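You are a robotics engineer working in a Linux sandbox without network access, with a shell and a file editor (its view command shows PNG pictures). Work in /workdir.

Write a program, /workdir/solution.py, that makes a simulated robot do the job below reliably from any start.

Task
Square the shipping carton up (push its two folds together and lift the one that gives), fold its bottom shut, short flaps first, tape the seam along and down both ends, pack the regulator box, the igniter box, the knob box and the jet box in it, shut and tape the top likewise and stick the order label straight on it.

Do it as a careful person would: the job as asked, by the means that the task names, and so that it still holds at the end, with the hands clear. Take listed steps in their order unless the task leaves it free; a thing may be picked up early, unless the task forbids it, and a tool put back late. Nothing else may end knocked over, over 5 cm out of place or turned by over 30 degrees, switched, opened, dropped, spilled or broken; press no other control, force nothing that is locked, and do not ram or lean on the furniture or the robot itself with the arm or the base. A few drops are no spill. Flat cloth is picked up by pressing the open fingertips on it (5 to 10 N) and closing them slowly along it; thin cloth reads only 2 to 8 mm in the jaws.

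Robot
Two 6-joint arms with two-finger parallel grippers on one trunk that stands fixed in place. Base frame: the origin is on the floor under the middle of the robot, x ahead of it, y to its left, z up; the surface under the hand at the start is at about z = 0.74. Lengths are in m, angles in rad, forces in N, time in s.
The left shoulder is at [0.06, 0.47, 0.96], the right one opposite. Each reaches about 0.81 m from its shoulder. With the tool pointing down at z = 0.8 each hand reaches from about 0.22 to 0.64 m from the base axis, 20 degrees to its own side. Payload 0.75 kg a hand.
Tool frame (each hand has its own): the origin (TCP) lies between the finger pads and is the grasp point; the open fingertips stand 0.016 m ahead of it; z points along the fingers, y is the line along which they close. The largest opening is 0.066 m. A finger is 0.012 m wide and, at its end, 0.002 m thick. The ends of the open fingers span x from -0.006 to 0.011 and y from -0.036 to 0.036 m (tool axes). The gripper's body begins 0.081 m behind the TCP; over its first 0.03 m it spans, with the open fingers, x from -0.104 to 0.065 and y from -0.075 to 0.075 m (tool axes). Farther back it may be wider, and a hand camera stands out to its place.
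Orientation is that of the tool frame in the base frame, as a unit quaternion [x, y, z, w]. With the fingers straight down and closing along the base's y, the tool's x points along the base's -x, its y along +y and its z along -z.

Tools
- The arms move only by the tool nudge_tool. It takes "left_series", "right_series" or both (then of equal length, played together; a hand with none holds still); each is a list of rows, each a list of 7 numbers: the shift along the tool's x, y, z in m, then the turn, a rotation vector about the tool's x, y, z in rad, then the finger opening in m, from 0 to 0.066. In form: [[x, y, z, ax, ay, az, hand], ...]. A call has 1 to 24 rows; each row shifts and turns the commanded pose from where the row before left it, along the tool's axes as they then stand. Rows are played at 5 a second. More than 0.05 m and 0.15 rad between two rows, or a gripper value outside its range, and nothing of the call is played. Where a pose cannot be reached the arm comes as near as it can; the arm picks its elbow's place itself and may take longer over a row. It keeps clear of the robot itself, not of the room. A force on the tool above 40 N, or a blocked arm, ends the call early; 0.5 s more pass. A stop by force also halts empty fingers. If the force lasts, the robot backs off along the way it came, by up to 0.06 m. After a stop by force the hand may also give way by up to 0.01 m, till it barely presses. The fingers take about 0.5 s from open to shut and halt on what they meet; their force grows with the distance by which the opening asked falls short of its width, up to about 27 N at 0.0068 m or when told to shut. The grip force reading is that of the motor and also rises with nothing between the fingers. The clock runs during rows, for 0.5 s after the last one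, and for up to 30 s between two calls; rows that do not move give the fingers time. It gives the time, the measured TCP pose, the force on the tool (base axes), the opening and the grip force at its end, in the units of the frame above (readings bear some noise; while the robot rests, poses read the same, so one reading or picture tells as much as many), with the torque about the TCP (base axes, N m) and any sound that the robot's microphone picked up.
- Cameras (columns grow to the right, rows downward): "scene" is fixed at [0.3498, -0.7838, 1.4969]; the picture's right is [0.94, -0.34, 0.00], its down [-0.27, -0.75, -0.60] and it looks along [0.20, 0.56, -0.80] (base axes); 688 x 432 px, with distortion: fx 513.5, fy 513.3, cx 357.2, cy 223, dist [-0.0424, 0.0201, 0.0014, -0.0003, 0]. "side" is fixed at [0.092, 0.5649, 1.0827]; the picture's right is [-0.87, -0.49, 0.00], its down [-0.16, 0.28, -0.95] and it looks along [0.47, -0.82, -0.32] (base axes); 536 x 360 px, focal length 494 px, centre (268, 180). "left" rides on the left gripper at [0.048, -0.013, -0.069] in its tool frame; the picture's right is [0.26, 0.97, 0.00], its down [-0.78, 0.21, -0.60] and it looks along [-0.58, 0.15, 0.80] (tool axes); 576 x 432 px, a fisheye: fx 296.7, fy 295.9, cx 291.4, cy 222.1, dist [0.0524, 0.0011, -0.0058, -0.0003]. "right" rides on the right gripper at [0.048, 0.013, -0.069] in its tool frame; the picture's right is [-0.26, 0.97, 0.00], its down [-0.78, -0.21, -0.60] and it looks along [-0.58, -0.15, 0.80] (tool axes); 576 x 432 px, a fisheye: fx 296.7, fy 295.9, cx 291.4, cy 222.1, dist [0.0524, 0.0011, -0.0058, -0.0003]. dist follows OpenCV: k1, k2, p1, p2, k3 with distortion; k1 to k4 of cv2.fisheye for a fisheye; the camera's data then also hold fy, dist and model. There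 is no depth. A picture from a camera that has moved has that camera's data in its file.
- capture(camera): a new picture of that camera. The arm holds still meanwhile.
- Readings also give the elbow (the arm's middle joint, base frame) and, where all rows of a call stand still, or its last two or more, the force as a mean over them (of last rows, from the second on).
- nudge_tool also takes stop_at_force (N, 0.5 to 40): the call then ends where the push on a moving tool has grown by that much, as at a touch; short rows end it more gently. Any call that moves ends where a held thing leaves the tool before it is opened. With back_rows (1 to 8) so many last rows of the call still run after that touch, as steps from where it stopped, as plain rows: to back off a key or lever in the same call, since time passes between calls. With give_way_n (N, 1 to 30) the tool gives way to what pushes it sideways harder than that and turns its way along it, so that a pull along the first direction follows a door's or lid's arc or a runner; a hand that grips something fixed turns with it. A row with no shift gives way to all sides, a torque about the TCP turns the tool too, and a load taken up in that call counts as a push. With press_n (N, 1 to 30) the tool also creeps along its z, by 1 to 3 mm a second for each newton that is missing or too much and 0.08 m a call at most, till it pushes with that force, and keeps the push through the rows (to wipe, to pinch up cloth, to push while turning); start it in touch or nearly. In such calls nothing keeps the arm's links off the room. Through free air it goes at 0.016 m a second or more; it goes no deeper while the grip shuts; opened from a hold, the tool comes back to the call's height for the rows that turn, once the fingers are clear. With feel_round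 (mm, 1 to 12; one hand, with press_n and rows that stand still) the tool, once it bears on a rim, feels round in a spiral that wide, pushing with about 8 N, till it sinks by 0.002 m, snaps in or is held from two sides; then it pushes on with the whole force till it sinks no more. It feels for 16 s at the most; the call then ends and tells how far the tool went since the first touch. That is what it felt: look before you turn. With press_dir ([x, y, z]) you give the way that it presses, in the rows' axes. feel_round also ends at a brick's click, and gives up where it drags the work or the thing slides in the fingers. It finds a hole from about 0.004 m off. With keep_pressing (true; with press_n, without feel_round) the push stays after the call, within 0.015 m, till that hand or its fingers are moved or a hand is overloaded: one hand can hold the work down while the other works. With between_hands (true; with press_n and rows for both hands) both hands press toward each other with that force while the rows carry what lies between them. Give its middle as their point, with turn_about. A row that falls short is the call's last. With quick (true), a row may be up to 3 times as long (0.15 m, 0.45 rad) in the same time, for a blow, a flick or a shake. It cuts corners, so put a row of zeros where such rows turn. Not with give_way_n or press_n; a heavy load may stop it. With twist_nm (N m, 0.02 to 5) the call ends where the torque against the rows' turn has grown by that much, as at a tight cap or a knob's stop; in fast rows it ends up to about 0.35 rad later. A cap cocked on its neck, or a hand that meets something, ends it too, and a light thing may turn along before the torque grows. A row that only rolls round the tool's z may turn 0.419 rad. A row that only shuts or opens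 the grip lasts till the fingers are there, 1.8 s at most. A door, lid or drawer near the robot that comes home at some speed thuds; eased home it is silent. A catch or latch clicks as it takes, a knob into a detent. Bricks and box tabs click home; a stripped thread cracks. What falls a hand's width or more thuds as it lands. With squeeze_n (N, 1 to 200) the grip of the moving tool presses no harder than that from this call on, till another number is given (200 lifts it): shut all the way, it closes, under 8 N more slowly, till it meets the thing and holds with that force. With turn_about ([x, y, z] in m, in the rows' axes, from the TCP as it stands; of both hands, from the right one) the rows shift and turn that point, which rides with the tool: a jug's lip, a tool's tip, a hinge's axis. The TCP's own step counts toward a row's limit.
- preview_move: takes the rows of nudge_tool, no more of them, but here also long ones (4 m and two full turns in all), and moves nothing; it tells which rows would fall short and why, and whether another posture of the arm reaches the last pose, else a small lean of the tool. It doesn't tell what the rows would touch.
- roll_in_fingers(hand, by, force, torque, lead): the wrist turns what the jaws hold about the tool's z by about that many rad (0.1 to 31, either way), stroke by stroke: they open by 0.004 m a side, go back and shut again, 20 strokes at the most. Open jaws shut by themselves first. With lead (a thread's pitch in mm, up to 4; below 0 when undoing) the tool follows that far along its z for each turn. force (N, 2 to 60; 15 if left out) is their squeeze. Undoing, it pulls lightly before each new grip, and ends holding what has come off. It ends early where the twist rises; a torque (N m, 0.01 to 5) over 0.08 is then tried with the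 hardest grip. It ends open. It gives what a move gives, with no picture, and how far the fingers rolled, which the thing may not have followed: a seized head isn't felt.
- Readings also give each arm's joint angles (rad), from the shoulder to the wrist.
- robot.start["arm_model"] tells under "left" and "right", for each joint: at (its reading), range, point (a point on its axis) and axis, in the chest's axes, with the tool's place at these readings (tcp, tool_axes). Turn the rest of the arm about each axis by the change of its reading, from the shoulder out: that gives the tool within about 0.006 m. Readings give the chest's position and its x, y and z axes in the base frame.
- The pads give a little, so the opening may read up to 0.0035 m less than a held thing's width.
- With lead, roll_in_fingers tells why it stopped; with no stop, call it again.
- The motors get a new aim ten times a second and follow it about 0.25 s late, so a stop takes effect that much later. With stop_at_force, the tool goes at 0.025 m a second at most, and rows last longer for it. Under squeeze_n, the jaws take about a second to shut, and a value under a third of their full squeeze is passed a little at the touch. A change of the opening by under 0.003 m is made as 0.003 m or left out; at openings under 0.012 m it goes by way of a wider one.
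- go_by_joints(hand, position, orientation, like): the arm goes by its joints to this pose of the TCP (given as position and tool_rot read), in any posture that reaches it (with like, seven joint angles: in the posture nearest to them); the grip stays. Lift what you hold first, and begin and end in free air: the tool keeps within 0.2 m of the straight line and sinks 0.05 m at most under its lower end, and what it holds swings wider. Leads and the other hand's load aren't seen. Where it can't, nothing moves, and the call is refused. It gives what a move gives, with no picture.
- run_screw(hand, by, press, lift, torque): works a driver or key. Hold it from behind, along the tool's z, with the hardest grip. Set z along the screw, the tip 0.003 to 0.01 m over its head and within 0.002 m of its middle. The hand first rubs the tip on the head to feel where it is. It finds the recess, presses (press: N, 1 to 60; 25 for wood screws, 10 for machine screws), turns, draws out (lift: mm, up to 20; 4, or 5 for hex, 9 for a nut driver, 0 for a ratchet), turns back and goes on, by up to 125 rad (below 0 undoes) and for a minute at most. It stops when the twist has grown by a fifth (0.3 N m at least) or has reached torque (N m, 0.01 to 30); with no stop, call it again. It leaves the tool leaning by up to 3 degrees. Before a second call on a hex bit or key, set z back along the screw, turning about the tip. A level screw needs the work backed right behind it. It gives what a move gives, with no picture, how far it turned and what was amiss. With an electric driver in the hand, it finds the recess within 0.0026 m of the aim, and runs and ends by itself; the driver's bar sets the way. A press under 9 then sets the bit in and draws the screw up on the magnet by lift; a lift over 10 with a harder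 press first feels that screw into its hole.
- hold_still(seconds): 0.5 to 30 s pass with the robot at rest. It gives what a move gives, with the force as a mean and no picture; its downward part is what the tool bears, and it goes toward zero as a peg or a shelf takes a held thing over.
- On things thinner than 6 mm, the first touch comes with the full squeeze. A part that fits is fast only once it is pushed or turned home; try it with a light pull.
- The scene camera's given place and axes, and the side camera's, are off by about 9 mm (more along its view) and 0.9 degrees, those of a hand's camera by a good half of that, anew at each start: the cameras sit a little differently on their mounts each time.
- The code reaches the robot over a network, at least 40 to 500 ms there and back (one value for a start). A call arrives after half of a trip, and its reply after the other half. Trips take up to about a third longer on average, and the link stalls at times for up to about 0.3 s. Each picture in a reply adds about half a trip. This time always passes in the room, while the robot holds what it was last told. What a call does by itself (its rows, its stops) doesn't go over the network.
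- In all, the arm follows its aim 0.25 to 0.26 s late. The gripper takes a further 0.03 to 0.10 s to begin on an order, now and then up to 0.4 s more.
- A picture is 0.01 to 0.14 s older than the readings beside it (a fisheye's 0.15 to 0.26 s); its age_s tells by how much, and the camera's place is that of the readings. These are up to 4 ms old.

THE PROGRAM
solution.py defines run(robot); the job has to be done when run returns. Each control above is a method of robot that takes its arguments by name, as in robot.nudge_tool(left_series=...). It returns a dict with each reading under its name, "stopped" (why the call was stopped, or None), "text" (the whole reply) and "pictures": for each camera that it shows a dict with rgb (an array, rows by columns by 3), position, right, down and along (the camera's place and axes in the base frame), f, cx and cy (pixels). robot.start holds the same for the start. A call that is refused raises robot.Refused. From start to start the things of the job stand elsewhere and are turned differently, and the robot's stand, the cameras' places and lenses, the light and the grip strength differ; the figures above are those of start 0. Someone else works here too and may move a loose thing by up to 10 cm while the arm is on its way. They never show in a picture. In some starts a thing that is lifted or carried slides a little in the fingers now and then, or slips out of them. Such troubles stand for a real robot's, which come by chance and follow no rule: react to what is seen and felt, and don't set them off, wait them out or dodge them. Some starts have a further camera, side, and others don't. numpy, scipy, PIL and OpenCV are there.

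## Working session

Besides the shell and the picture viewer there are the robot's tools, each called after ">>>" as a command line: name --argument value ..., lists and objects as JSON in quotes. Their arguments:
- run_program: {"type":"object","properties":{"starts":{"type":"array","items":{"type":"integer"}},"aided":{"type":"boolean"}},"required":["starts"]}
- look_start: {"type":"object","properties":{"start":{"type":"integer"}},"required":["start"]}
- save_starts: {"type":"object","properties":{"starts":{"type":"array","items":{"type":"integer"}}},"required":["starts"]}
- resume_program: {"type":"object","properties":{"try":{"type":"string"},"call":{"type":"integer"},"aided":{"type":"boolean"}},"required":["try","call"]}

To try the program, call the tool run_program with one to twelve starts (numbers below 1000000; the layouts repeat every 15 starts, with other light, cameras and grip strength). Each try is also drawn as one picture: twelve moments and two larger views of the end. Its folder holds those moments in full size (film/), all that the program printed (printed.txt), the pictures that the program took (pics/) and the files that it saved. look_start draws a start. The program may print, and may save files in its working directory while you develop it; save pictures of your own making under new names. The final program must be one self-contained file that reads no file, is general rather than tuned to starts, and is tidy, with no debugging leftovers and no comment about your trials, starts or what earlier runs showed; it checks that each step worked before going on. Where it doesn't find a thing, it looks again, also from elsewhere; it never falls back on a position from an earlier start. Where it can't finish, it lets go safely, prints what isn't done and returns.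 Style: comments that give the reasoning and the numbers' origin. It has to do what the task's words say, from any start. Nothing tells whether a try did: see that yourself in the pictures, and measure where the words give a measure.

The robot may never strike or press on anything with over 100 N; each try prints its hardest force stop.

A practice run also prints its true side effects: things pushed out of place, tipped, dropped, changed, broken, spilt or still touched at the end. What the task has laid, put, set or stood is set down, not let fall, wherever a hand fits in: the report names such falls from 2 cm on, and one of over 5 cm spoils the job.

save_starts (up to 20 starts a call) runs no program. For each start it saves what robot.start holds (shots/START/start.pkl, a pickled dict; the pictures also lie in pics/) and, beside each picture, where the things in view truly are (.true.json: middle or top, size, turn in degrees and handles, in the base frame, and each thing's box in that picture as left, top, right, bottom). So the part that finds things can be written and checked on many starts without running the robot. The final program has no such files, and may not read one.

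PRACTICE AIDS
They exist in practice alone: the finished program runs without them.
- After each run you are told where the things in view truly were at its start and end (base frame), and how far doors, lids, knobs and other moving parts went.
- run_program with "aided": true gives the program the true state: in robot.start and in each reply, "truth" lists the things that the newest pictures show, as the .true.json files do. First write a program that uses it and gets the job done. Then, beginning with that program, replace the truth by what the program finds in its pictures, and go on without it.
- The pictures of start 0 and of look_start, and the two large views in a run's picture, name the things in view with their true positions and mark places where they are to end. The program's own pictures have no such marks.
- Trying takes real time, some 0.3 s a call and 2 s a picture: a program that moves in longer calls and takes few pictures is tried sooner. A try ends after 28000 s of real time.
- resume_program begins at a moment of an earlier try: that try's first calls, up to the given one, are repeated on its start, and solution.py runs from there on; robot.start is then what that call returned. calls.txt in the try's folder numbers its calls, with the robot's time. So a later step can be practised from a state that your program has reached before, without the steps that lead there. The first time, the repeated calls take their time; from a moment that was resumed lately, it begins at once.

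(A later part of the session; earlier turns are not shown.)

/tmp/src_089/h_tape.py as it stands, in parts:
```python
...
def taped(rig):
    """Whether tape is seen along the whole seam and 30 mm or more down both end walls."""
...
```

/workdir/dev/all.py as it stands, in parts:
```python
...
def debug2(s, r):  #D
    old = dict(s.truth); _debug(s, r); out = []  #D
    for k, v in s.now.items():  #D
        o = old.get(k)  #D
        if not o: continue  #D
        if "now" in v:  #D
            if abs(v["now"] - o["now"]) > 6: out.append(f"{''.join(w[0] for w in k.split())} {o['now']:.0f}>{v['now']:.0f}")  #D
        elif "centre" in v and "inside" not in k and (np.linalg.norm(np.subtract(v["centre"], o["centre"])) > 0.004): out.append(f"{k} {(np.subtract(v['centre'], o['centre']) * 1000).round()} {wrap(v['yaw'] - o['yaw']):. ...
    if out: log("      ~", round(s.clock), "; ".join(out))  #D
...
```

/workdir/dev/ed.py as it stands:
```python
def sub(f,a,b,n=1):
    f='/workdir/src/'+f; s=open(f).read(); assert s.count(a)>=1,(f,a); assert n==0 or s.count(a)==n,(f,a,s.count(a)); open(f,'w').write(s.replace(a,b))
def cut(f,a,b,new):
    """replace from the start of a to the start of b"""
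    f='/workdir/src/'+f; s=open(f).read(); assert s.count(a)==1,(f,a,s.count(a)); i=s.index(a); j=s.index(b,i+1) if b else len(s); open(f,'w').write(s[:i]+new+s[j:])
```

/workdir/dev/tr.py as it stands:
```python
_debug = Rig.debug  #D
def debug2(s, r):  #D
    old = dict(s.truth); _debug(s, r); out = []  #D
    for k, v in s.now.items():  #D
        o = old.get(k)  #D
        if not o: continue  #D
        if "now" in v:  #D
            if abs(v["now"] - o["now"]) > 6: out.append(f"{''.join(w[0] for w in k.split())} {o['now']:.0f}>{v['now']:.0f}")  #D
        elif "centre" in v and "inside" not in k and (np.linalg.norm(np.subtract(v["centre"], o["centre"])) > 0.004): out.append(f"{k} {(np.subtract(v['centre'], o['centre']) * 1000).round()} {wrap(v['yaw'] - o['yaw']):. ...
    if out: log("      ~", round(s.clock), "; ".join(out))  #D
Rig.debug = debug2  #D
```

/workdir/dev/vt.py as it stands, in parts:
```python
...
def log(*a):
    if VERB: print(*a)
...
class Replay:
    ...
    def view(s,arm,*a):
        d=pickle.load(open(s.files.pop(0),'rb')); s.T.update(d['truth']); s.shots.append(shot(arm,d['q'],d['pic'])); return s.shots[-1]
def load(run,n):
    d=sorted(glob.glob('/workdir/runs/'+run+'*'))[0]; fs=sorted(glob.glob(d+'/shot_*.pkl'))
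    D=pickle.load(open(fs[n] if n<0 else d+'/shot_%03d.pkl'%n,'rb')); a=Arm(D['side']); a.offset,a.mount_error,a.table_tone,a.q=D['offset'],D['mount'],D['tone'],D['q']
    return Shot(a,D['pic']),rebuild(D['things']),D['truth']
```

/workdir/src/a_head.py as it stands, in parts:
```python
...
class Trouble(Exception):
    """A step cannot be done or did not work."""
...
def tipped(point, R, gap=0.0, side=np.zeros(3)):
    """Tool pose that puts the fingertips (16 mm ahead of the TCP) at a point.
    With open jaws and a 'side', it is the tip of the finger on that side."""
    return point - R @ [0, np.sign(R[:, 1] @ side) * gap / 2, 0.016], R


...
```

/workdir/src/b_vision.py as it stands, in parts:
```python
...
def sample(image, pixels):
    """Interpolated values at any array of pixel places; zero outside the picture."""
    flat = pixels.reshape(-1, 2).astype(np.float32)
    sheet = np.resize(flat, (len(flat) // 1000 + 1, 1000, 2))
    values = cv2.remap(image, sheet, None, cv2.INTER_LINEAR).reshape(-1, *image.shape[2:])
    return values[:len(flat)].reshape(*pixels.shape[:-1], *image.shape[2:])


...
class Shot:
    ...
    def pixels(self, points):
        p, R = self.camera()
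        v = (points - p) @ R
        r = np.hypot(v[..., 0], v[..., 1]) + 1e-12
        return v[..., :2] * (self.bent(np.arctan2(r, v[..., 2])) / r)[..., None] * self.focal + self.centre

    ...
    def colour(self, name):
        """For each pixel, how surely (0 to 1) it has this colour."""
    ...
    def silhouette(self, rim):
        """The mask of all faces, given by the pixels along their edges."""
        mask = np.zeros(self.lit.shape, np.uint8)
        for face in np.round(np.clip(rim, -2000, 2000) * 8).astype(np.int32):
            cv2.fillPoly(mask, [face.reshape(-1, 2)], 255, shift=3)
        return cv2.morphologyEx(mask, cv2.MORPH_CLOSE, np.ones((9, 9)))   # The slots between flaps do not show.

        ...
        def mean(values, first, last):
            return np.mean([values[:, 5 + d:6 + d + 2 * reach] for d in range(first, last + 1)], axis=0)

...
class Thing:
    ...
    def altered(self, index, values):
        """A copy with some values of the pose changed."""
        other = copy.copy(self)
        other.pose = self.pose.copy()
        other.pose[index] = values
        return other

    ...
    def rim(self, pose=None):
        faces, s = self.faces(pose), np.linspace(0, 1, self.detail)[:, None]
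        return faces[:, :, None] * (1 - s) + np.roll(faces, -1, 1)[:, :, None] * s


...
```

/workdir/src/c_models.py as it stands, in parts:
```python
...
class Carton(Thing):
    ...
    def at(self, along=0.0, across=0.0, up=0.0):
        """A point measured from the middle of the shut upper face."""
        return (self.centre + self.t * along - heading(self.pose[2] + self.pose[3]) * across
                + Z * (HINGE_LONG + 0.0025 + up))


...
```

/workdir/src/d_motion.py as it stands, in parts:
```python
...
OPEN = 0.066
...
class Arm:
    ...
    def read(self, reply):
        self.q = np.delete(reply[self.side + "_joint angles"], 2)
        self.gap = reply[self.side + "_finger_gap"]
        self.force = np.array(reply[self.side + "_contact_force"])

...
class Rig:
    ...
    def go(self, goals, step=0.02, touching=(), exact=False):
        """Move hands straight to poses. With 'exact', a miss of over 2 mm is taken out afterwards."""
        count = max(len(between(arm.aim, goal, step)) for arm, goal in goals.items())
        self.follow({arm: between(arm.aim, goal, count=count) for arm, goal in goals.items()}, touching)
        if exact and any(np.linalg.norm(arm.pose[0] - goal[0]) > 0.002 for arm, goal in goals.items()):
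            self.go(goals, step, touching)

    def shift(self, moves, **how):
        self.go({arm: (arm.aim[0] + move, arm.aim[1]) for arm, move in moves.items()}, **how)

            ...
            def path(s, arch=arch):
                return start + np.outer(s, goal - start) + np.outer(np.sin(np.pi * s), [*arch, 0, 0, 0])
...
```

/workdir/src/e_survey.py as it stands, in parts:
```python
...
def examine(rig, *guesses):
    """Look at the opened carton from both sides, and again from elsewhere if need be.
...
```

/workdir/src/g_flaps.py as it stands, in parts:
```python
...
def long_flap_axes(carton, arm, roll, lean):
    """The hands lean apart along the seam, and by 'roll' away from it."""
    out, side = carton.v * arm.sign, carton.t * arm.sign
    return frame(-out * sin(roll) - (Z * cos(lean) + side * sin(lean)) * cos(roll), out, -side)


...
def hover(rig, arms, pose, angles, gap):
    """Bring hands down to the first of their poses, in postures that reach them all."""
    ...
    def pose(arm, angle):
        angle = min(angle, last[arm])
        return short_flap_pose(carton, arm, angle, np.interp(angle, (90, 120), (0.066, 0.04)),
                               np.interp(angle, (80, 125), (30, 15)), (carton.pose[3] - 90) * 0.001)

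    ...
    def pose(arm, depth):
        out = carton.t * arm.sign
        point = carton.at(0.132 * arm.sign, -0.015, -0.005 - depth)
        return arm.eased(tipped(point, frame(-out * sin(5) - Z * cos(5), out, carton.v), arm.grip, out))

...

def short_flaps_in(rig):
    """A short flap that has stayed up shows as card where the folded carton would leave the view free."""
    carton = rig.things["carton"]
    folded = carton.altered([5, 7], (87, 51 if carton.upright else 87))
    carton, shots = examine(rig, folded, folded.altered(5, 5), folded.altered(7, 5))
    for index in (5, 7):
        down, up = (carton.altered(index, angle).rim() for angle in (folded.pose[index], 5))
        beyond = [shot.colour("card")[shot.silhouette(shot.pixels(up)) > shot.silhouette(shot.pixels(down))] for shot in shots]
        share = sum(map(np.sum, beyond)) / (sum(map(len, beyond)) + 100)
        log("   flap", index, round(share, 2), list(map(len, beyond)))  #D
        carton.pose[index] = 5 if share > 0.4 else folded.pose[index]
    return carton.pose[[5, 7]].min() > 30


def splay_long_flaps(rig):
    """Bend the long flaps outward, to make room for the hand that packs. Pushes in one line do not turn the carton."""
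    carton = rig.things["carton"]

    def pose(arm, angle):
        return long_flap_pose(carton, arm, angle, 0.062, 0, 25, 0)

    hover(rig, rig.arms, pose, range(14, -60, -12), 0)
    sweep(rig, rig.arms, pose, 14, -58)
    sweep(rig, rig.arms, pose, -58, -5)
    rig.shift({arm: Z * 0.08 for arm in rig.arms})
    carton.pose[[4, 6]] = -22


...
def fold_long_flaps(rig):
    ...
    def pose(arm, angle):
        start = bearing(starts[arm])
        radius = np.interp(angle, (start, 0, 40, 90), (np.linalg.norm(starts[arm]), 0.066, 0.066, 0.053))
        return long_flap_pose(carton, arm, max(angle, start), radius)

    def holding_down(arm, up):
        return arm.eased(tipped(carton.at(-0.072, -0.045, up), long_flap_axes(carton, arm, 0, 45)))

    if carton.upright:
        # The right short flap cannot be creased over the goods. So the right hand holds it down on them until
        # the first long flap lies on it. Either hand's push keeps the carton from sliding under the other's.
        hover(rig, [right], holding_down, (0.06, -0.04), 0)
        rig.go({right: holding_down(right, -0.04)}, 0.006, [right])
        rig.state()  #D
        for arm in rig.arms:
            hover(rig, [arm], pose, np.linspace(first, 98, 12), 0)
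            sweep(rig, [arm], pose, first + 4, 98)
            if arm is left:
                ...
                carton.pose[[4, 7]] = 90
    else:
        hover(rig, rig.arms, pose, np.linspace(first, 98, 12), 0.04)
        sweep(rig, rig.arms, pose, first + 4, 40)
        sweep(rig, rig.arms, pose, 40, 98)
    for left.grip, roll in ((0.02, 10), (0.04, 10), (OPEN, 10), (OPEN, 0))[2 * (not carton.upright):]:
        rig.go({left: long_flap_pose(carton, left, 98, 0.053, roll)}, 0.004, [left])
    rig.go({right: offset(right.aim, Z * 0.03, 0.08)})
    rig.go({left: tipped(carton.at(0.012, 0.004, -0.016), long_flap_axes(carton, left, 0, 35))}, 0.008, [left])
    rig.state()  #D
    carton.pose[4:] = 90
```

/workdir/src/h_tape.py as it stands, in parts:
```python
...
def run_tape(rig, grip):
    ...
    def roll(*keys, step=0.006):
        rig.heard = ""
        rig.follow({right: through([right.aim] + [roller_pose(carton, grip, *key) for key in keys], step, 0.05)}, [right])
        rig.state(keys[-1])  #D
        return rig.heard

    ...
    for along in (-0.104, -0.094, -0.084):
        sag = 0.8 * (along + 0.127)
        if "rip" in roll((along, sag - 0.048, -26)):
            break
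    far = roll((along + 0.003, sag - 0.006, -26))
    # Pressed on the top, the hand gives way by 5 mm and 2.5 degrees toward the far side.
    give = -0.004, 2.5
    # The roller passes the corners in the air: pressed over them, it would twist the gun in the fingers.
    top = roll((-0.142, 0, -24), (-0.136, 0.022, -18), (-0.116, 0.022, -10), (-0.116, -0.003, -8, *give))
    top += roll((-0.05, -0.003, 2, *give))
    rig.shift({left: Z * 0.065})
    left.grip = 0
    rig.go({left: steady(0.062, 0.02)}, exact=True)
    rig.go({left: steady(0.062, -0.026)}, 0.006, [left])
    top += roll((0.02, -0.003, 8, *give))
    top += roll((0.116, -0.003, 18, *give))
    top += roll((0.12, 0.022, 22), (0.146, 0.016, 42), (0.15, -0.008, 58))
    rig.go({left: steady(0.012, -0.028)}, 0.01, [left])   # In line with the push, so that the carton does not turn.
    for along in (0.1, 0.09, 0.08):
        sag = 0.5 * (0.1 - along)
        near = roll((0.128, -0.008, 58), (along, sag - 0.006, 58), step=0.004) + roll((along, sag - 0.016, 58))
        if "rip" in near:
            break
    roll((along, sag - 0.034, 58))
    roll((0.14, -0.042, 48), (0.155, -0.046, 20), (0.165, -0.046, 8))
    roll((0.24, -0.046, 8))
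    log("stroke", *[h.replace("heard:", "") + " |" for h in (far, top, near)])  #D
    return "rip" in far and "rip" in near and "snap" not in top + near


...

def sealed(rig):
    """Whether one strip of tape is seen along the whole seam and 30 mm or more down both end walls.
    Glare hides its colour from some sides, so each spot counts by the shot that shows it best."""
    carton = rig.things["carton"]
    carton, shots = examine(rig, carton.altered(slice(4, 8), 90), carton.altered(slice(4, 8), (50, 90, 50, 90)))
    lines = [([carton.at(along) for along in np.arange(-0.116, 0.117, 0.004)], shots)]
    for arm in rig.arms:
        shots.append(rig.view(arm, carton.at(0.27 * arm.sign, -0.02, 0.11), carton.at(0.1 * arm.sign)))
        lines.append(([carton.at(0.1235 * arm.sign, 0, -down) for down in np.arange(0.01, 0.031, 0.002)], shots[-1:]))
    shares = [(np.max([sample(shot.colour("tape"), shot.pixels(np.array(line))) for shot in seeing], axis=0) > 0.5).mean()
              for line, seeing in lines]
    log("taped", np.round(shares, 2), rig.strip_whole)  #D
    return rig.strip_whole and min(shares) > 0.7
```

View /tmp/m.png

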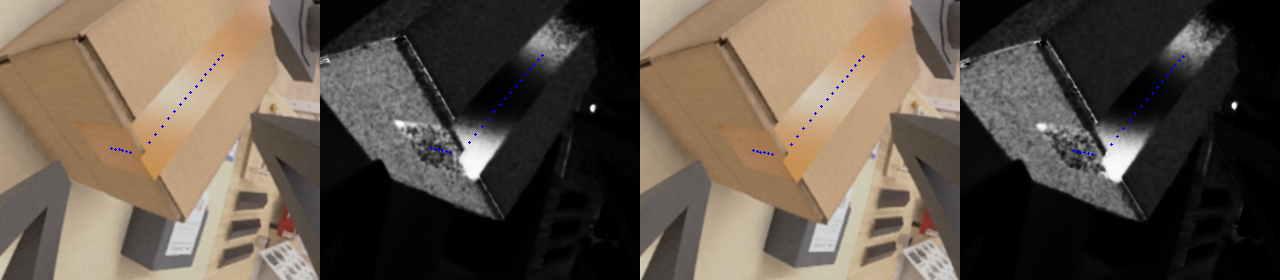

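```bash
cd /workdir; cat > /tmp/t.py <<'E'
exec(open('/workdir/dev/vt.py').read())
import re
for run in sorted(glob.glob('runs/098*'))+sorted(glob.glob('runs/094*'))+['runs/096_start1']:
    last=[]; st=''
    for l in open(run+'/log.txt'):
        if l.startswith('shot'): last.append(int(l.split()[1]))
        if l.startswith('stroke'): st=l
        if l.startswith('taped'):
            S=[load(os.path.basename(run),n) for n in last[-4:]]; c=S[-1][1]['carton']; shots=[s[0] for s in S]
            lines=[([c.at(a) for a in np.arange(-0.116,0.117,0.004)],shots)]+[([c.at(0.1235*s.arm.sign,0,-d) for d in np.arange(0.01,0.031,0.002)],[s]) for s in shots[2:]]
            res=[]
            for line,see in lines:
                line=np.array(line); D=[]
                for s in see:
                    def tone(lo,hi): return np.mean([sample(s.tone,s.pixels(line+c.v*o))[:,:2] for o in np.linspace(lo,hi,5)],0)
                    mid=(tone(-0.012,-0.005)+tone(0.005,0.012))/2; a,b=tone(0.042,0.055),tone(-0.055,-0.042)
                    lit=np.min([sample(s.lit,s.pixels(line+c.v*o)) for o in (-0.05,0,0.05)],0)
                    D.append(np.minimum(np.linalg.norm(mid-a,axis=1),np.linalg.norm(mid-b,axis=1))*(lit>0.5 if len(see)>1 else 1))
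                res.append(np.percentile(np.max(D,0),(5,30,70)).round(2))
            print(run[5:],l.strip()[6:],*res,'|',st.count('snap'))
E
python3 /tmp/t.py
```

```text
098_start4 [0.08 0.   1.  ] False [0.01 0.01 0.02] [0.   0.01 0.01] [0.15 0.16 0.18] | 1
098_start4 [1. 1. 1.] True [0.49 0.51 0.59] [0.7  0.72 0.73] [0.13 0.13 0.16] | 0
098_start4 [1. 1. 1.] True [0.5  0.53 0.58] [0.65 0.67 0.68] [0.5  0.51 0.53] | 0
098_start6 [1. 1. 0.] True [0.45 0.46 0.51] [0.61 0.62 0.64] [0.08 0.09 0.1 ] | 0
098_start6 [1. 1. 0.] False [0.44 0.46 0.51] [0.63 0.64 0.67] [0.08 0.09 0.1 ] | 1
098_start6 [1.   1.   0.18] True [0.45 0.46 0.52] [0.61 0.62 0.63] [0.11 0.12 0.12] | 0
098_start6 [1.   1.   0.09] True [0.45 0.46 0.51] [0.62 0.64 0.66] [0.09 0.1  0.11] | 0
098_start6 [1. 1. 0.] True [0.45 0.46 0.52] [0.61 0.62 0.64] [0.09 0.1  0.11] | 0
098_start8 [1.   1.   0.91] True [0.44 0.46 0.5 ] [0.61 0.63 0.64] [0.11 0.11 0.11] | 0
098_start8 [1. 1. 1.] True [0.46 0.48 0.51] [0.67 0.67 0.67] [0.41 0.41 0.42] | 0
094_start0 [1. 0. 1.] True [0.48 0.49 0.54] [0.   0.   0.01] [0.17 0.17 0.18] | 0
094_start0 [1. 0. 1.] False [0.48 0.49 0.54] [0.   0.   0.01] [0.18 0.19 0.2 ] | 0
094_start0 [1. 0. 1.] False [0.48 0.49 0.54] [0.   0.   0.01] [0.18 0.18 0.19] | 1
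094_start0 [1. 0. 1.] False [0.48 0.49 0.55] [0.   0.01 0.01] [0.18 0.19 0.2 ] | 0
094_start0 [1. 0. 1.] False [0.48 0.49 0.54] [0.   0.   0.01] [0.44 0.46 0.46] | 1
094_start1 [1.   0.   0.73] False [0.43 0.47 0.53] [0.01 0.01 0.01] [0.11 0.11 0.12] | 0
094_start1 [1.   0.   0.91] False [0.29 0.51 0.61] [0.01 0.01 0.01] [0.1  0.1  0.11] | 0
094_start1 [1. 0. 1.] False [0.13 0.44 0.74] [0.   0.01 0.01] [0.13 0.13 0.15] | 0
094_start1 [1. 0. 1.] False [0.18 0.44 0.8 ] [0.   0.01 0.01] [0.13 0.13 0.14] | 0
094_start1 [1. 0. 1.] False [0.4  0.59 0.68] [0.   0.01 0.01] [0.12 0.14 0.15] | 0
094_start12 [0. 0. 0.] False [0.   0.01 0.03] [0.   0.01 0.01] [0.   0.01 0.01] | 0
094_start12 [0. 0. 0.] False [0.01 0.01 0.05] [0.01 0.01 0.01] [0. 0. 0.] | 0
094_start12 [0. 0. 0.] False [0.01 0.02 0.04] [0.01 0.01 0.01] [0. 0. 0.] | 0
094_start12 [0. 0. 0.] False [0.   0.02 0.05] [0.   0.01 0.01] [0. 0. 0.] | 0
094_start12 [0. 0. 0.] False [0.   0.01 0.04] [0. 0. 0.] [0. 0. 0.] | 0
094_start3 [1. 0. 0.] False [0.44 0.45 0.48] [0.01 0.01 0.01] [0.08 0.08 0.09] | 0
094_start3 [1. 0. 0.] False [0.44 0.45 0.49] [0.01 0.01 0.01] [0.08 0.08 0.1 ] | 0
094_start3 [1. 0. 1.] False [0.44 0.44 0.48] [0.01 0.01 0.01] [0.18 0.18 0.18] | 0
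094_start3 [1. 0. 1.] False [0.44 0.45 0.5 ] [0.01 0.01 0.01] [0.2  0.2  0.21] | 0
094_start3 [1. 0. 0.] False [0.45 0.46 0.5 ] [0.01 0.01 0.02] [0.09 0.1  0.11] | 0
096_start1 [1.   1.   0.91] True [0.42 0.47 0.53] [0.63 0.64 0.66] [0.09 0.1  0.1 ] | 0
```

```bash
cd /workdir; cat > /tmp/e.py <<'E'
exec(open('/workdir/dev/ed.py').read())
cut('g_flaps.py','def short_flaps_in(','def splay_long','''def short_flaps_in(rig):
    """Seen from its end of the carton, a short flap that has stayed up fills the gap between the long ones with card."""
    carton = rig.things["carton"]
    folded = carton.altered([5, 7], (87, 51 if carton.upright else 87))
    carton, _ = examine(rig, folded)
    for arm in rig.arms:
        index, shot = 6 - arm.sign, rig.view(arm, carton.at(0.27 * arm.sign, -0.02, 0.09), carton.at(0.1 * arm.sign, 0, 0.02))
        down, up = (shot.silhouette(shot.pixels(carton.altered(index, angle).rim())) for angle in (folded.pose[index], 5))
        share = shot.colour("card")[up > down].sum() / ((up > down).sum() + 100)
        log("   flap", index, round(share, 2), (up > down).sum())  #D
        carton.pose[index] = 5 if share > 0.5 else folded.pose[index]
    return carton.pose[[5, 7]].min() > 30


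''')
cut('h_tape.py','def sealed(',None,'''def tape_along(shots, line, across):
    """The share of a line's points that are taped. Glare changes the tape's colour, so it is told by being unlike
    the card on both sides: bare card differs by under 0.02, tape in one shot or another by over 0.08."""
    unlike = []
    for shot in shots:
        pixels = shot.pixels(line + np.array([-0.054, -0.048, -0.042, -0.011, 0.006, 0.011, 0.042, 0.048, 0.054])[:, None, None] * across)
        one, middle, other = sample(shot.tone, pixels)[..., :2].reshape(3, 3, -1, 2).mean(1)
        unlike.append(np.linalg.norm([one - middle, other - middle], axis=-1).min(0) * (sample(shot.tone, pixels)[..., 2].min(0) > -1.8))
    return (np.max(unlike, axis=0) > 0.045).mean()


def sealed(rig):
    """Whether one strip of tape is seen along the whole seam and 30 mm or more down both end walls."""
    carton = rig.things["carton"]
    carton, shots = examine(rig, carton.altered(slice(4, 8), 90), carton.altered(slice(4, 8), (50, 90, 50, 90)))
    shares = [tape_along(shots, np.linspace(carton.at(-0.116), carton.at(0.116)), carton.v)]
    for arm in rig.arms:
        shot = rig.view(arm, carton.at(0.27 * arm.sign, -0.02, 0.11), carton.at(0.1 * arm.sign))
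        shares.append(tape_along([shot], np.linspace(*(carton.at(0.1235 * arm.sign, 0, up) for up in (-0.01, -0.03))), carton.v))
    log("taped", np.round(shares, 2), rig.strip_whole)  #D
    return rig.strip_whole and min(shares) > 0.7
''')
sub('h_tape.py','(-0.116, 0.022, -10), (-0.116, -0.003, -8, *give))','(-0.107, 0.022, -10), (-0.107, -0.003, -8, *give))')
sub('h_tape.py','top += roll((0.116, -0.003, 18, *give))','top += roll((0.112, -0.003, 18, *give))')
sub('h_tape.py','''    rig.shift({left: Z * 0.065})
''','''    if "rip" not in far or "snap" in top:
        raise Trouble("the tape has not taken")
    rig.shift({left: Z * 0.065})
''')
sub('h_tape.py','return "rip" in far and "rip" in near and "snap" not in top + near','return "rip" in near and "snap" not in top + near')
sub('g_flaps.py','''    if carton.upright:
        # The right short''','''    def holding_shut(arm, up):
        return tipped(carton.at(0.012, 0.004, up), long_flap_axes(carton, arm, 0, 35))

    if carton.pose[[4, 6]].min() > 80:   # A faulty strip of tape holds them already.
        hover(rig, [left], holding_shut, (0.02, -0.016), OPEN)
        return rig.go({left: holding_shut(left, -0.016)}, 0.008, [left])
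    if carton.upright:
        # The right short''')
sub('g_flaps.py','rig.go({left: tipped(carton.at(0.012, 0.004, -0.016), long_flap_axes(carton, left, 0, 35))}, 0.008, [left])','rig.go({left: holding_shut(left, -0.016)}, 0.008, [left])')
E
python3 /tmp/e.py; cat > /tmp/t.py <<'E'
exec(open('/workdir/dev/vt.py').read())
for run in sorted(glob.glob('runs/098*'))+sorted(glob.glob('runs/094*'))+['runs/096_start1']:
    last=[]
    for l in open(run+'/log.txt'):
        if l.startswith('shot'): last.append(int(l.split()[1]))
        if l.startswith('taped'):
            S=[load(os.path.basename(run),n) for n in last[-4:]]; c=S[-1][1]['carton']; shots=[s[0] for s in S]
            print(run[5:],np.round([tape_along(shots[:2],np.linspace(c.at(-0.116),c.at(0.116)),c.v)]+[tape_along([s],np.linspace(*(c.at(0.1235*s.arm.sign,0,u) for u in (-0.01,-0.03))),c.v) for s in shots[2:]],2),end='; ')
E
python3 /tmp/t.py; sed -i 's/elif "centre" in v and "inside" not in k/elif "centre" in v and "inside" not in k and ("gun" not in k or not s.right.held) and "rack" not in k and "nut" not in k/' dev/tr.py; cat dev/tr.py dev/gs.py > dev/all.py; dev/cfg None 99 dev/all.py
```

```text
098_start4 [0.12 0.   1.  ]; 098_start4 [1. 1. 1.]; 098_start4 [1. 1. 1.]; 098_start6 [1. 1. 1.]; 098_start6 [1. 1. 1.]; 098_start6 [1. 1. 1.]; 098_start6 [1. 1. 1.]; 098_start6 [1. 1. 1.]; 098_start8 [1. 1. 1.]; 098_start8 [1. 1. 1.]; 094_start0 [1. 0. 1.]; 094_start0 [1. 0. 1.]; 094_start0 [1. 0. 1.]; 094_start0 [1. 0. 1.]; 094_start0 [1. 0. 1.]; 094_start1 [1. 0. 1.]; 094_start1 [1. 0. 1.]; 094_start1 [0.98 0.   1.  ]; 094_start1 [1. 0. 1.]; 094_start1 [1. 0. 1.]; 094_start12 [0.04 0.   0.  ]; 094_start12 [0.06 0.   0.  ]; 094_start12 [0.12 0.   0.  ]; 094_start12 [0.08 0.   0.  ]; 094_start12 [0.08 0.   0.  ];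 094_start3 [1. 0. 1.]; 094_start3 [1. 0. 1.]; 094_start3 [1. 0. 1.]; 094_start3 [1. 0. 1.]; 094_start3 [1. 0. 1.]; 096_start1 [1. 1. 1.]; 
```

>>> run_program --starts '[0,7,10,11,13,14]' --aided true

```text
start 0: the program ran to its end; ended at 1563 s after 636 calls; force stops 0; side effects: none; picture: runs/099_start0/film.png
truly, at the start (base frame, m): shipping carton middle [0.57, -0.259, 0.742], turned -93.0 degrees; regulator box middle [0.443, 0.027, 0.759], turned 161.0 degrees; shipping carton inside top [0.526, -0.256, 0.828], turned -93.0 degrees; igniter box middle [0.352, 0.095, 0.755], turned -6.0 degrees; knob box middle [0.566, -0.071, 0.759], turned -98.0 degrees; jet box middle [0.452, 0.194, 0.753], turned 140.0 degrees; order label middle [0.542, 0.068, 0.815], turned -92.0 degrees; shipping carton left bottom flap middle [0.482, -0.219, 0.749], turned to 0.0 degrees (shut 90.0, open 0.0); shipping carton front bottom flap middle [0.476, -0.254, 0.742], turned to 0.0 degrees (shut 90.0, open 0.0); shipping carton left wall middle [0.572, -0.224, 0.749], turned to 2.0 degrees (shut 90.0, open 0.0); shipping carton back bottom flap middle [0.467, -0.423, 0.752], turned to 0.0 degrees (shut 90.0, open 0.0); label feeder middle [0.568, 0.068, 0.777], turned -92.0 degrees; shipping carton right bottom flap middle [0.469, -0.459, 0.745], turned to -0.0 degrees (shut 90.0, open 0.0); shipping carton back wall middle [0.561, -0.428, 0.752], turned to 178.0 degrees (shut 90.0, open 0.0); shipping carton left top flap middle [0.662, -0.229, 0.749], turned to 0.0 degrees (shut 90.0, open 0.0); shipping carton front top flap middle [0.664, -0.264, 0.742], turned to 0.0 degrees (shut 90.0, open 0.0)
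truly, at the end (base frame, m): shipping carton middle [0.456, -0.002, 0.792], turned -42.0 degrees; regulator box middle [0.447, -0.108, 0.766], turned -131.0 degrees; shipping carton inside top [0.398, -0.067, 0.748], turned -42.0 degrees; igniter box middle [0.448, -0.111, 0.8], turned 48.0 degrees; knob box middle [0.392, -0.061, 0.764], turned -132.0 degrees; jet box middle [0.397, -0.064, 0.796], turned 138.0 degrees; order label middle [0.43, -0.033, 0.845], turned -133.0 degrees
truly, parts that move: shipping carton left bottom flap turns from 90 (shut) to 0 (open) degrees: 0 at the start, 0 to 157 on the way, 89.7 at the end; shipping carton front bottom flap turns from 90 (shut) to 0 (open) degrees: 0 at the start, -2.6 to 90.3 on the way, 90 at the end; shipping carton left wall turns from 90 (shut) to 0 (open) degrees: 2 at the start, 2 to 135 on the way, 87.8 at the end; shipping carton back bottom flap turns from 90 (shut) to 0 (open) degrees: 0 at the start, -0.4 to 90.3 on the way, 90 at the end; shipping carton right bottom flap turns from 90 (shut) to 0 (open) degrees: -0 at the start, -0 to 161.4 on the way, 89.7 at the end; shipping carton back wall turns from 90 (shut) to 0 (open) degrees: 178 at the start, 45 to 178 on the way, 92.2 at the end; shipping carton left top flap turns from 90 (shut) to 0 (open) degrees: 0 at the start, 0 to 160.8 on the way, 92.7 at the end; shipping carton front top flap turns from 90 (shut) to 0 (open) degrees: 0 at the start, -53.4 to 90.3 on the way, 90.3 at the end

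start 7: the program ran to its end; ended at 1367 s after 599 calls; force stops 0; side effects: none; picture: runs/099_start7/film.png
truly, at the start (base frame, m): shipping carton middle [0.454, -0.084, 0.742], turned -90.0 degrees; regulator box middle [0.336, 0.142, 0.759], turned 29.0 degrees; shipping carton inside top [0.409, -0.084, 0.828], turned -90.0 degrees; igniter box middle [0.348, 0.297, 0.755], turned -43.0 degrees; knob box middle [0.536, 0.083, 0.759], turned -76.0 degrees; jet box middle [0.483, 0.19, 0.753], turned -76.0 degrees; order label middle [0.574, 0.192, 0.815], turned -90.0 degrees; shipping carton left bottom flap middle [0.364, -0.048, 0.749], turned to 0.0 degrees (shut 90.0, open 0.0); shipping carton front bottom flap middle [0.36, -0.084, 0.742], turned to 0.0 degrees (shut 90.0, open 0.0); shipping carton back bottom flap middle [0.36, -0.253, 0.752], turned to 0.0 degrees (shut 90.0, open 0.0); shipping carton left wall middle [0.454, -0.048, 0.749], turned to 2.0 degrees (shut 90.0, open 0.0); shipping carton back wall middle [0.454, -0.253, 0.752], turned to 178.0 degrees (shut 90.0, open 0.0); shipping carton right bottom flap middle [0.364, -0.289, 0.745], turned to -0.0 degrees (shut 90.0, open 0.0); shipping carton right wall middle [0.454, -0.289, 0.745], turned to 2.0 degrees (shut 90.0, open 0.0); shipping carton left top flap middle [0.544, -0.048, 0.749], turned to 0.0 degrees (shut 90.0, open 0.0); shipping carton front top flap middle [0.548, -0.084, 0.742], turned to 0.0 degrees (shut 90.0, open 0.0)
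truly, at the end (base frame, m): shipping carton middle [0.464, -0.011, 0.792], turned -42.0 degrees; regulator box middle [0.454, -0.117, 0.766], turned -132.0 degrees; shipping carton inside top [0.406, -0.075, 0.748], turned -42.0 degrees; igniter box middle [0.453, -0.118, 0.8], turned -132.0 degrees; knob box middle [0.4, -0.069, 0.764], turned -132.0 degrees; jet box middle [0.399, -0.071, 0.796], turned -43.0 degrees; order label middle [0.432, -0.047, 0.845], turned -132.0 degrees; rack post middle [0.489, 0.493, 0.806], turned -90.0 degrees; rack post middle [0.489, 0.543, 0.806], turned -90.0 degrees; brass thumb nut middle [0.36, 0.543, 0.761], turned -90.0 degrees; brass thumb nut middle [0.416, 0.543, 0.761], turned -90.0 degrees; brass thumb nut middle [0.304, 0.543, 0.761], turned -90.0 degrees; parts board middle [0.399, 0.519, 0.753], turned -90.0 degrees
truly, parts that move: shipping carton left bottom flap turns from 90 (shut) to 0 (open) degrees: 0 at the start, 0 to 153.9 on the way, 89.7 at the end; shipping carton front bottom flap turns from 90 (shut) to 0 (open) degrees: 0 at the start, -2.5 to 90.3 on the way, 90 at the end; shipping carton back bottom flap turns from 90 (shut) to 0 (open) degrees: 0 at the start, -2.4 to 90.4 on the way, 90 at the end; shipping carton left wall turns from 90 (shut) to 0 (open) degrees: 2 at the start, 2 to 135 on the way, 87.8 at the end; shipping carton back wall turns from 90 (shut) to 0 (open) degrees: 178 at the start, 45 to 178 on the way, 92.2 at the end; shipping carton right bottom flap turns from 90 (shut) to 0 (open) degrees: -0 at the start, -0 to 164.1 on the way, 89.7 at the end; shipping carton right wall turns from 90 (shut) to 0 (open) degrees: 2 at the start, 2 to 135 on the way, 87.8 at the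 end; shipping carton left top flap turns from 90 (shut) to 0 (open) degrees: 0 at the start, 0 to 164.1 on the way, 91.3 at the end

start 10: the program ran to its end; ended at 258 s after 108 calls; force stops 0; side effects: none; picture: runs/099_start10/film.png
truly, at the start (base frame, m): shipping carton middle [0.448, -0.143, 0.742], turned -92.0 degrees; regulator box middle [0.369, 0.103, 0.759], turned -36.0 degrees; shipping carton inside top [0.403, -0.141, 0.828], turned -92.0 degrees; igniter box middle [0.41, 0.286, 0.755], turned -32.0 degrees; knob box middle [0.475, 0.046, 0.759], turned 136.0 degrees; jet box middle [0.562, 0.074, 0.753], turned 86.0 degrees; order label middle [0.537, 0.233, 0.815], turned -107.0 degrees; shipping carton left bottom flap middle [0.359, -0.105, 0.749], turned to 0.0 degrees (shut 90.0, open 0.0); shipping carton left wall middle [0.449, -0.108, 0.749], turned to 2.0 degrees (shut 90.0, open 0.0); shipping carton front bottom flap middle [0.354, -0.14, 0.742], turned to 0.0 degrees (shut 90.0, open 0.0); shipping carton left top flap middle [0.539, -0.111, 0.749], turned to 0.0 degrees (shut 90.0, open 0.0); shipping carton front top flap middle [0.542, -0.146, 0.742], turned to 0.0 degrees (shut 90.0, open 0.0); shipping carton back wall middle [0.442, -0.313, 0.752], turned to 178.0 degrees (shut 90.0, open 0.0); shipping carton back bottom flap middle [0.348, -0.309, 0.752], turned to 0.0 degrees (shut 90.0, open 0.0); label feeder middle [0.562, 0.226, 0.777], turned -107.0 degrees; shipping carton right bottom flap middle [0.351, -0.345, 0.745], turned to -0.0 degrees (shut 90.0, open 0.0)
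truly, at the end (base frame, m): shipping carton middle [0.448, -0.143, 0.742], turned -92.0 degrees; regulator box middle [0.351, 0.168, 0.759], turned -90.0 degrees; shipping carton inside top [0.403, -0.141, 0.828], turned -92.0 degrees; igniter box middle [0.41, 0.286, 0.755], turned -32.0 degrees; knob box middle [0.317, 0.242, 0.759], turned -90.0 degrees; jet box middle [0.613, 0.004, 0.753], turned 87.0 degrees; order label middle [0.537, 0.233, 0.815], turned -107.0 degrees; rack post middle [0.489, 0.493, 0.806], turned -90.0 degrees; rack post middle [0.489, 0.443, 0.806], turned -90.0 degrees; brass thumb nut middle [0.36, 0.493, 0.761], turned -90.0 degrees; brass thumb nut middle [0.416, 0.493, 0.761], turned -90.0 degrees; brass thumb nut middle [0.304, 0.493, 0.761], turned -90.0 degrees; red tape gun middle [0.474, -0.508, 0.769], turned 0.0 degrees
truly, parts that move: shipping carton left bottom flap turns from 90 (shut) to 0 (open) degrees: 0 at the start, 0 to 0 on the way, 0 at the end; shipping carton left wall turns from 90 (shut) to 0 (open) degrees: 2 at the start, 2 to 2 on the way, 2 at the end; shipping carton front bottom flap turns from 90 (shut) to 0 (open) degrees: 0 at the start, 0 to 0 on the way, 0 at the end; shipping carton left top flap turns from 90 (shut) to 0 (open) degrees: 0 at the start, 0 to 0 on the way, 0 at the end; shipping carton front top flap turns from 90 (shut) to 0 (open) degrees: 0 at the start, 0 to 0 on the way, 0 at the end; shipping carton back wall turns from 90 (shut) to 0 (open) degrees: 178 at the start, 178 to 178 on the way, 178 at the end; shipping carton back bottom flap turns from 90 (shut) to 0 (open) degrees: 0 at the start, 0 to 0 on the way, 0 at the end; shipping carton right bottom flap turns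 from 90 (shut) to 0 (open) degrees: -0 at the start, -0 to -0 on the way, -0 at the end
Mishap in 'make room': the jet box was not gripped
Gave up: the boxes cannot be laid ready. Not done: make room; square the carton; stand it bottom up; place it for taping; fold the short bottom flaps; shut and tape the bottom; turn the carton over; place it for packing; open its top wide; pack the regulator box; pack the igniter box; pack the knob box; pack the jet box; place it for taping again; fold the short top flaps; shut and tape the top; stick the label on

start 11: the program ran to its end; ended at 965 s after 419 calls; force stops 1, the hardest at 47 N; side effects: none; picture: runs/099_start11/film.png
truly, at the start (base frame, m): shipping carton middle [0.419, -0.263, 0.742], turned -84.0 degrees; regulator box middle [0.398, -0.045, 0.759], turned 137.0 degrees; shipping carton inside top [0.374, -0.267, 0.828], turned -84.0 degrees; igniter box middle [0.47, 0.119, 0.755], turned -91.0 degrees; knob box middle [0.497, -0.049, 0.759], turned 96.0 degrees; jet box middle [0.335, 0.115, 0.753], turned -176.0 degrees; order label middle [0.574, 0.042, 0.815], turned -90.0 degrees; label feeder middle [0.6, 0.041, 0.777], turned -90.0 degrees; shipping carton left bottom flap middle [0.326, -0.237, 0.749], turned to 0.0 degrees (shut 90.0, open 0.0); shipping carton left wall middle [0.415, -0.228, 0.749], turned to 2.0 degrees (shut 90.0, open 0.0); shipping carton front bottom flap middle [0.325, -0.272, 0.742], turned to 0.0 degrees (shut 90.0, open 0.0); rack post middle [0.489, 0.343, 0.806], turned -90.0 degrees; shipping carton left top flap middle [0.505, -0.219, 0.749], turned to 0.0 degrees (shut 90.0, open 0.0); shipping carton front top flap middle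 [0.512, -0.254, 0.742], turned to 0.0 degrees (shut 90.0, open 0.0); parts board middle [0.399, 0.369, 0.753], turned -90.0 degrees; shipping carton back bottom flap middle [0.342, -0.441, 0.752], turned to 0.0 degrees (shut 90.0, open 0.0)
truly, at the end (base frame, m): shipping carton middle [0.292, -0.123, 0.876], turned -28.0 degrees; regulator box middle [0.582, 0.162, 0.759], turned 180.0 degrees; shipping carton inside top [0.332, -0.046, 0.921], turned -28.0 degrees; igniter box middle [0.492, 0.147, 0.755], turned 30.0 degrees; knob box middle [0.401, 0.195, 0.759], turned -150.0 degrees; jet box middle [0.34, 0.165, 0.753], turned -150.0 degrees; order label middle [0.574, 0.042, 0.815], turned -90.0 degrees; rack post middle [0.489, 0.393, 0.806], turned -90.0 degrees; rack post middle [0.489, 0.343, 0.806], turned -90.0 degrees; short burner tube middle [0.39, 0.524, 0.749], turned -90.0 degrees; short burner tube middle [0.39, 0.464, 0.749], turned -89.0 degrees; brass thumb nut middle [0.416, 0.393, 0.761], turned -90.0 degrees; brass thumb nut middle [0.304, 0.393, 0.761], turned -90.0 degrees
truly, parts that move: shipping carton left bottom flap turns from 90 (shut) to 0 (open) degrees: 0 at the start, 0 to 155.2 on the way, 90.5 at the end; shipping carton left wall turns from 90 (shut) to 0 (open) degrees: 2 at the start, 2 to 135 on the way, 87.7 at the end; shipping carton front bottom flap turns from 90 (shut) to 0 (open) degrees: 0 at the start, -2.4 to 90.4 on the way, 53.4 at the end; shipping carton left top flap turns from 90 (shut) to 0 (open) degrees: 0 at the start, 0 to 0.4 on the way, 0.4 at the end; shipping carton front top flap turns from 90 (shut) to 0 (open) degrees: 0 at the start, -4.8 to 1.5 on the way, -0.7 at the end; shipping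 carton back bottom flap turns from 90 (shut) to 0 (open) degrees: 0 at the start, -1.5 to 90.4 on the way, 53.4 at the end; shipping carton back wall turns from 90 (shut) to 0 (open) degrees: 178 at the start, 45 to 178 on the way, 92.3 at the end; shipping carton right bottom flap turns from 90 (shut) to 0 (open) degrees: -0 at the start, -0 to 158.9 on the way, 92.2 at the end
Mishap in 'shut and tape the bottom': the carton has slid from under the hand
again: shut and tape the bottom
Mishap in 'shut and tape the bottom': the carton has slid from under the hand
again: shut and tape the bottom
Mishap in 'shut and tape the bottom': the carton has slid from under the hand
again: shut and tape the bottom
Mishap in 'shut and tape the bottom': the carton has slid from under the hand
again: shut and tape the bottom
Mishap in 'shut and tape the bottom': the carton has slid from under the hand
again: shut and tape the bottom
Gave up: it did not work in 5 attempts. Not done: shut and tape the bottom; turn the carton over; place it for packing; open its top wide; pack the regulator box; pack the igniter box; pack the knob box; pack the jet box; place it for taping again; fold the short top flaps; shut and tape the top; stick the label on

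start 13: the program ran to its end; ended at 858 s after 358 calls; force stops 0; side effects: none; picture: runs/099_start13/film.png
truly, at the start (base frame, m): shipping carton middle [0.497, -0.247, 0.742], turned -107.0 degrees; regulator box middle [0.402, -0.04, 0.759], turned -92.0 degrees; shipping carton inside top [0.454, -0.234, 0.828], turned -107.0 degrees; igniter box middle [0.379, 0.078, 0.755], turned 89.0 degrees; knob box middle [0.462, 0.196, 0.759], turned 114.0 degrees; jet box middle [0.562, 0.179, 0.753], turned 103.0 degrees; order label middle [0.575, 0.039, 0.815], turned -98.0 degrees; shipping carton back bottom flap middle [0.359, -0.383, 0.752], turned to 0.0 degrees (shut 90.0, open 0.0); shipping carton front bottom flap middle [0.407, -0.22, 0.742], turned to 0.0 degrees (shut 90.0, open 0.0); shipping carton back wall middle [0.449, -0.41, 0.752], turned to 178.0 degrees (shut 90.0, open 0.0); shipping carton left bottom flap middle [0.421, -0.188, 0.749], turned to 0.0 degrees (shut 90.0, open 0.0); shipping carton right bottom flap middle [0.353, -0.418, 0.745], turned to -0.0 degrees (shut 90.0, open 0.0); shipping carton left wall middle [0.507, -0.213, 0.749], turned to 2.0 degrees (shut 90.0, open 0.0); shipping carton right wall middle [0.439, -0.444, 0.745], turned to 2.0 degrees (shut 90.0, open 0.0); label feeder middle [0.6, 0.036, 0.777], turned -98.0 degrees; rack post middle [0.489, 0.343, 0.806], turned -90.0 degrees
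truly, at the end (base frame, m): shipping carton middle [0.354, -0.202, 0.748], turned 10.0 degrees; regulator box middle [0.404, -0.117, 0.772], turned 69.0 degrees; shipping carton inside top [0.363, -0.256, 0.828], turned 10.0 degrees; igniter box middle [0.338, 0.233, 0.755], turned 90.0 degrees; knob box middle [0.462, 0.196, 0.759], turned 114.0 degrees; jet box middle [0.562, 0.179, 0.753], turned 103.0 degrees; order label middle [0.575, 0.039, 0.815], turned -98.0 degrees; shipping carton back wall middle [0.364, -0.223, 0.92], turned to 92.3 degrees (shut 90.0, open 0.0); shipping carton back bottom flap middle [0.372, -0.267, 0.871], turned to 89.9 degrees (shut 90.0, open 0.0); rack post middle [0.489, 0.393, 0.806], turned -90.0 degrees; rack post middle [0.489, 0.343, 0.806], turned -90.0 degrees; shipping carton back top flap middle [0.349, -0.136, 0.948], turned to -20.6 degrees (shut 90.0, open 0.0); shipping carton left bottom flap middle [0.289, -0.272, 0.827], turned to 89.8 degrees (shut 90.0, open 0.0); brass thumb nut middle [0.36, 0.393, 0.761], turned -90.0 degrees; short burner tube middle [0.39, 0.524, 0.749], turned -90.0 degrees; brass thumb nut middle [0.416, 0.393, 0.761], turned -90.0 degrees
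truly, parts that move: shipping carton back bottom flap turns from 90 (shut) to 0 (open) degrees: 0 at the start, -0.5 to 90.3 on the way, 89.9 at the end; shipping carton front bottom flap turns from 90 (shut) to 0 (open) degrees: 0 at the start, -2.6 to 90.3 on the way, 90 at the end; shipping carton back wall turns from 90 (shut) to 0 (open) degrees: 178 at the start, 45 to 178 on the way, 92.3 at the end; shipping carton left bottom flap turns from 90 (shut) to 0 (open) degrees: 0 at the start, 0 to 161.1 on the way, 89.8 at the end; shipping carton right bottom flap turns from 90 (shut) to 0 (open) degrees: -0 at the start, -0 to 155.4 on the way, 89.8 at the end; shipping carton left wall turns from 90 (shut) to 0 (open) degrees: 2 at the start, 2 to 135 on the way, 87.7 at the end; shipping carton right wall turns from 90 (shut) to 0 (open) degrees: 2 at the start, 2 to 135 on the way, 87.7 at the end; shipping carton back top flap turns from 90 (shut) to 0 (open) degrees: 0 at the start, -51.4 to 1 on the way, -20.6 at the end
Gave up: the carton is not to be made out. Not done: pack the regulator box; pack the igniter box; pack the knob box; pack the jet box; place it for taping again; fold the short top flaps; shut and tape the top; stick the label on

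start 14: the program ran to its end; ended at 1484 s after 617 calls; force stops 0; side effects: none; picture: runs/099_start14/film.png
truly, at the start (base frame, m): shipping carton middle [0.428, -0.145, 0.742], turned -71.0 degrees; regulator box middle [0.356, 0.224, 0.759], turned 67.0 degrees; shipping carton inside top [0.386, -0.159, 0.828], turned -71.0 degrees; igniter box middle [0.318, 0.096, 0.755], turned 166.0 degrees; knob box middle [0.45, 0.053, 0.759], turned -161.0 degrees; jet box middle [0.475, 0.161, 0.753], turned -37.0 degrees; order label middle [0.576, 0.143, 0.815], turned -98.0 degrees; shipping carton front bottom flap middle [0.339, -0.175, 0.742], turned to 0.0 degrees (shut 90.0, open 0.0); shipping carton left bottom flap middle [0.331, -0.14, 0.749], turned to 0.0 degrees (shut 90.0, open 0.0); shipping carton back bottom flap middle [0.394, -0.336, 0.752], turned to 0.0 degrees (shut 90.0, open 0.0); shipping carton left wall middle [0.417, -0.112, 0.749], turned to 2.0 degrees (shut 90.0, open 0.0); shipping carton back wall middle [0.483, -0.306, 0.752], turned to 178.0 degrees (shut 90.0, open 0.0); shipping carton right bottom flap middle [0.409, -0.368, 0.745], turned to -0.0 degrees (shut 90.0, open 0.0); shipping carton front top flap middle [0.517, -0.115, 0.742], turned to 0.0 degrees (shut 90.0, open 0.0); shipping carton left top flap middle [0.502, -0.083, 0.749], turned to 0.0 degrees (shut 90.0, open 0.0); shipping carton back top flap middle [0.571, -0.275, 0.752], turned to 0.0 degrees (shut 90.0, open 0.0)
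truly, at the end (base frame, m): shipping carton middle [0.449, -0.008, 0.792], turned -41.0 degrees; regulator box middle [0.452, -0.102, 0.766], turned 49.0 degrees; shipping carton inside top [0.393, -0.073, 0.748], turned -41.0 degrees; igniter box middle [0.442, -0.113, 0.8], turned 48.0 degrees; knob box middle [0.385, -0.066, 0.764], turned 139.0 degrees; jet box middle [0.392, -0.07, 0.796], turned -41.0 degrees; order label middle [0.422, -0.04, 0.845], turned -131.0 degrees; rack post middle [0.489, 0.493, 0.806], turned -90.0 degrees; rack post middle [0.489, 0.443, 0.806], turned -90.0 degrees; brass thumb nut middle [0.36, 0.493, 0.761], turned -90.0 degrees; brass thumb nut middle [0.416, 0.493, 0.761], turned -90.0 degrees; brass thumb nut middle [0.304, 0.493, 0.761], turned -90.0 degrees; parts board middle [0.399, 0.469, 0.753], turned -90.0 degrees; short burner tube middle [0.39, 0.564, 0.749], turned -89.0 degrees
truly, parts that move: shipping carton front bottom flap turns from 90 (shut) to 0 (open) degrees: 0 at the start, -2.5 to 90.4 on the way, 90 at the end; shipping carton left bottom flap turns from 90 (shut) to 0 (open) degrees: 0 at the start, 0 to 161.2 on the way, 89.7 at the end; shipping carton back bottom flap turns from 90 (shut) to 0 (open) degrees: 0 at the start, -1.5 to 90.4 on the way, 90 at the end; shipping carton left wall turns from 90 (shut) to 0 (open) degrees: 2 at the start, 2 to 135 on the way, 87.9 at the end; shipping carton back wall turns from 90 (shut) to 0 (open) degrees: 178 at the start, 45 to 178 on the way, 92.1 at the end; shipping carton right bottom flap turns from 90 (shut) to 0 (open) degrees: -0 at the start, -0 to 159.9 on the way, 89.7 at the end; shipping carton front top flap turns from 90 (shut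) to 0 (open) degrees: 0 at the start, -56.1 to 90.3 on the way, 90.3 at the end; shipping carton left top flap turns from 90 (shut) to 0 (open) degrees: 0 at the start, 0 to 159.9 on the way, 90.5 at the end
Mishap in 'make room': the knob box was not gripped
again: make room
```

```bash
cd /workdir; dev/sum 099
```

```text
== runs/099_start0
[6 from 5@239] stroke rip | rip rip, rip rip, rip rip, rip | rip rip |
[6 from 5@239] taped [1 1 1] True
[16 from 15@510] stroke rip | rip, rip, rip rip, rip rip, rip rip | rip |
[16 from 15@510] taped [1 1 1] True
[17 from 16@597] askew 1.1234665772058747
== runs/099_start10
[1 from 0@47] MISHAP the jet box was not gripped
[1 from 0@47] TROUBLE the boxes cannot be laid ready
== runs/099_start11
[6 from 5@246] MISHAP the carton has slid from under the hand
[6 from 5@246] taped [0.04 0 0] False
[6 from 5@246] AGAIN shut and tape the bottom
[6 from 5@246] MISHAP the carton has slid from under the hand
[6 from 5@246] taped [0.06 0 0] False
[6 from 5@246] AGAIN shut and tape the bottom
[6 from 5@246] MISHAP the carton has slid from under the hand
[6 from 5@246] taped [0.02 0 0] False
[6 from 5@246] AGAIN shut and tape the bottom
[6 from 5@246] MISHAP the carton has slid from under the hand
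[6 from 5@246] NO CHAIN [('right', array([0.195, 0.531, 0.901, 0.805, 2.136, -0.061]), array([0.441, -0.275, 1.108]), array([0.463, -0.299, 1.153
[6 from 5@246] taped [0.06 0 0] False
[6 from 5@246] AGAIN shut and tape the bottom
[6 from 5@246] MISHAP the carton has slid from under the hand
[6 from 5@246] taped [0.06 0 0] False
[6 from 5@246] AGAIN shut and tape the bottom
[6 from 5@246] TROUBLE it did not work in 5 attempts
== runs/099_start13
[6 from 5@184] stroke rip | rip rip, rip rip, rip rip, rip, rip | rip rip |
[6 from 5@184] taped [1 1 1] True
[10 from 9@314] TROUBLE the carton is not to be made out
== runs/099_start14
[1 from 0@47] MISHAP the knob box was not gripped
[1 from 0@47] AGAIN make room
[6 from 5@200] stroke rip | rip rip, rip, rip rip, rip rip, rip, rip | rip |
[6 from 5@200] taped [1 1 1] True
[16 from 15@489] stroke rip | rip, rip rip, rip rip, rip, rip | rip |
[16 from 15@489] taped [1 1 1] True
[17 from 16@575] askew 0.01443584880306048
== runs/099_start7
[6 from 5@195] stroke rip, rip | rip, rip, rip rip, rip rip, rip, rip rip | rip |
[6 from 5@195] taped [1 1 1] True
[16 from 15@468] stroke rip | rip, rip, rip rip, rip rip, rip, rip, rip | rip |
[16 from 15@468] taped [1 1 1] True
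[17 from 16@558] askew 0.6102377671391253
```

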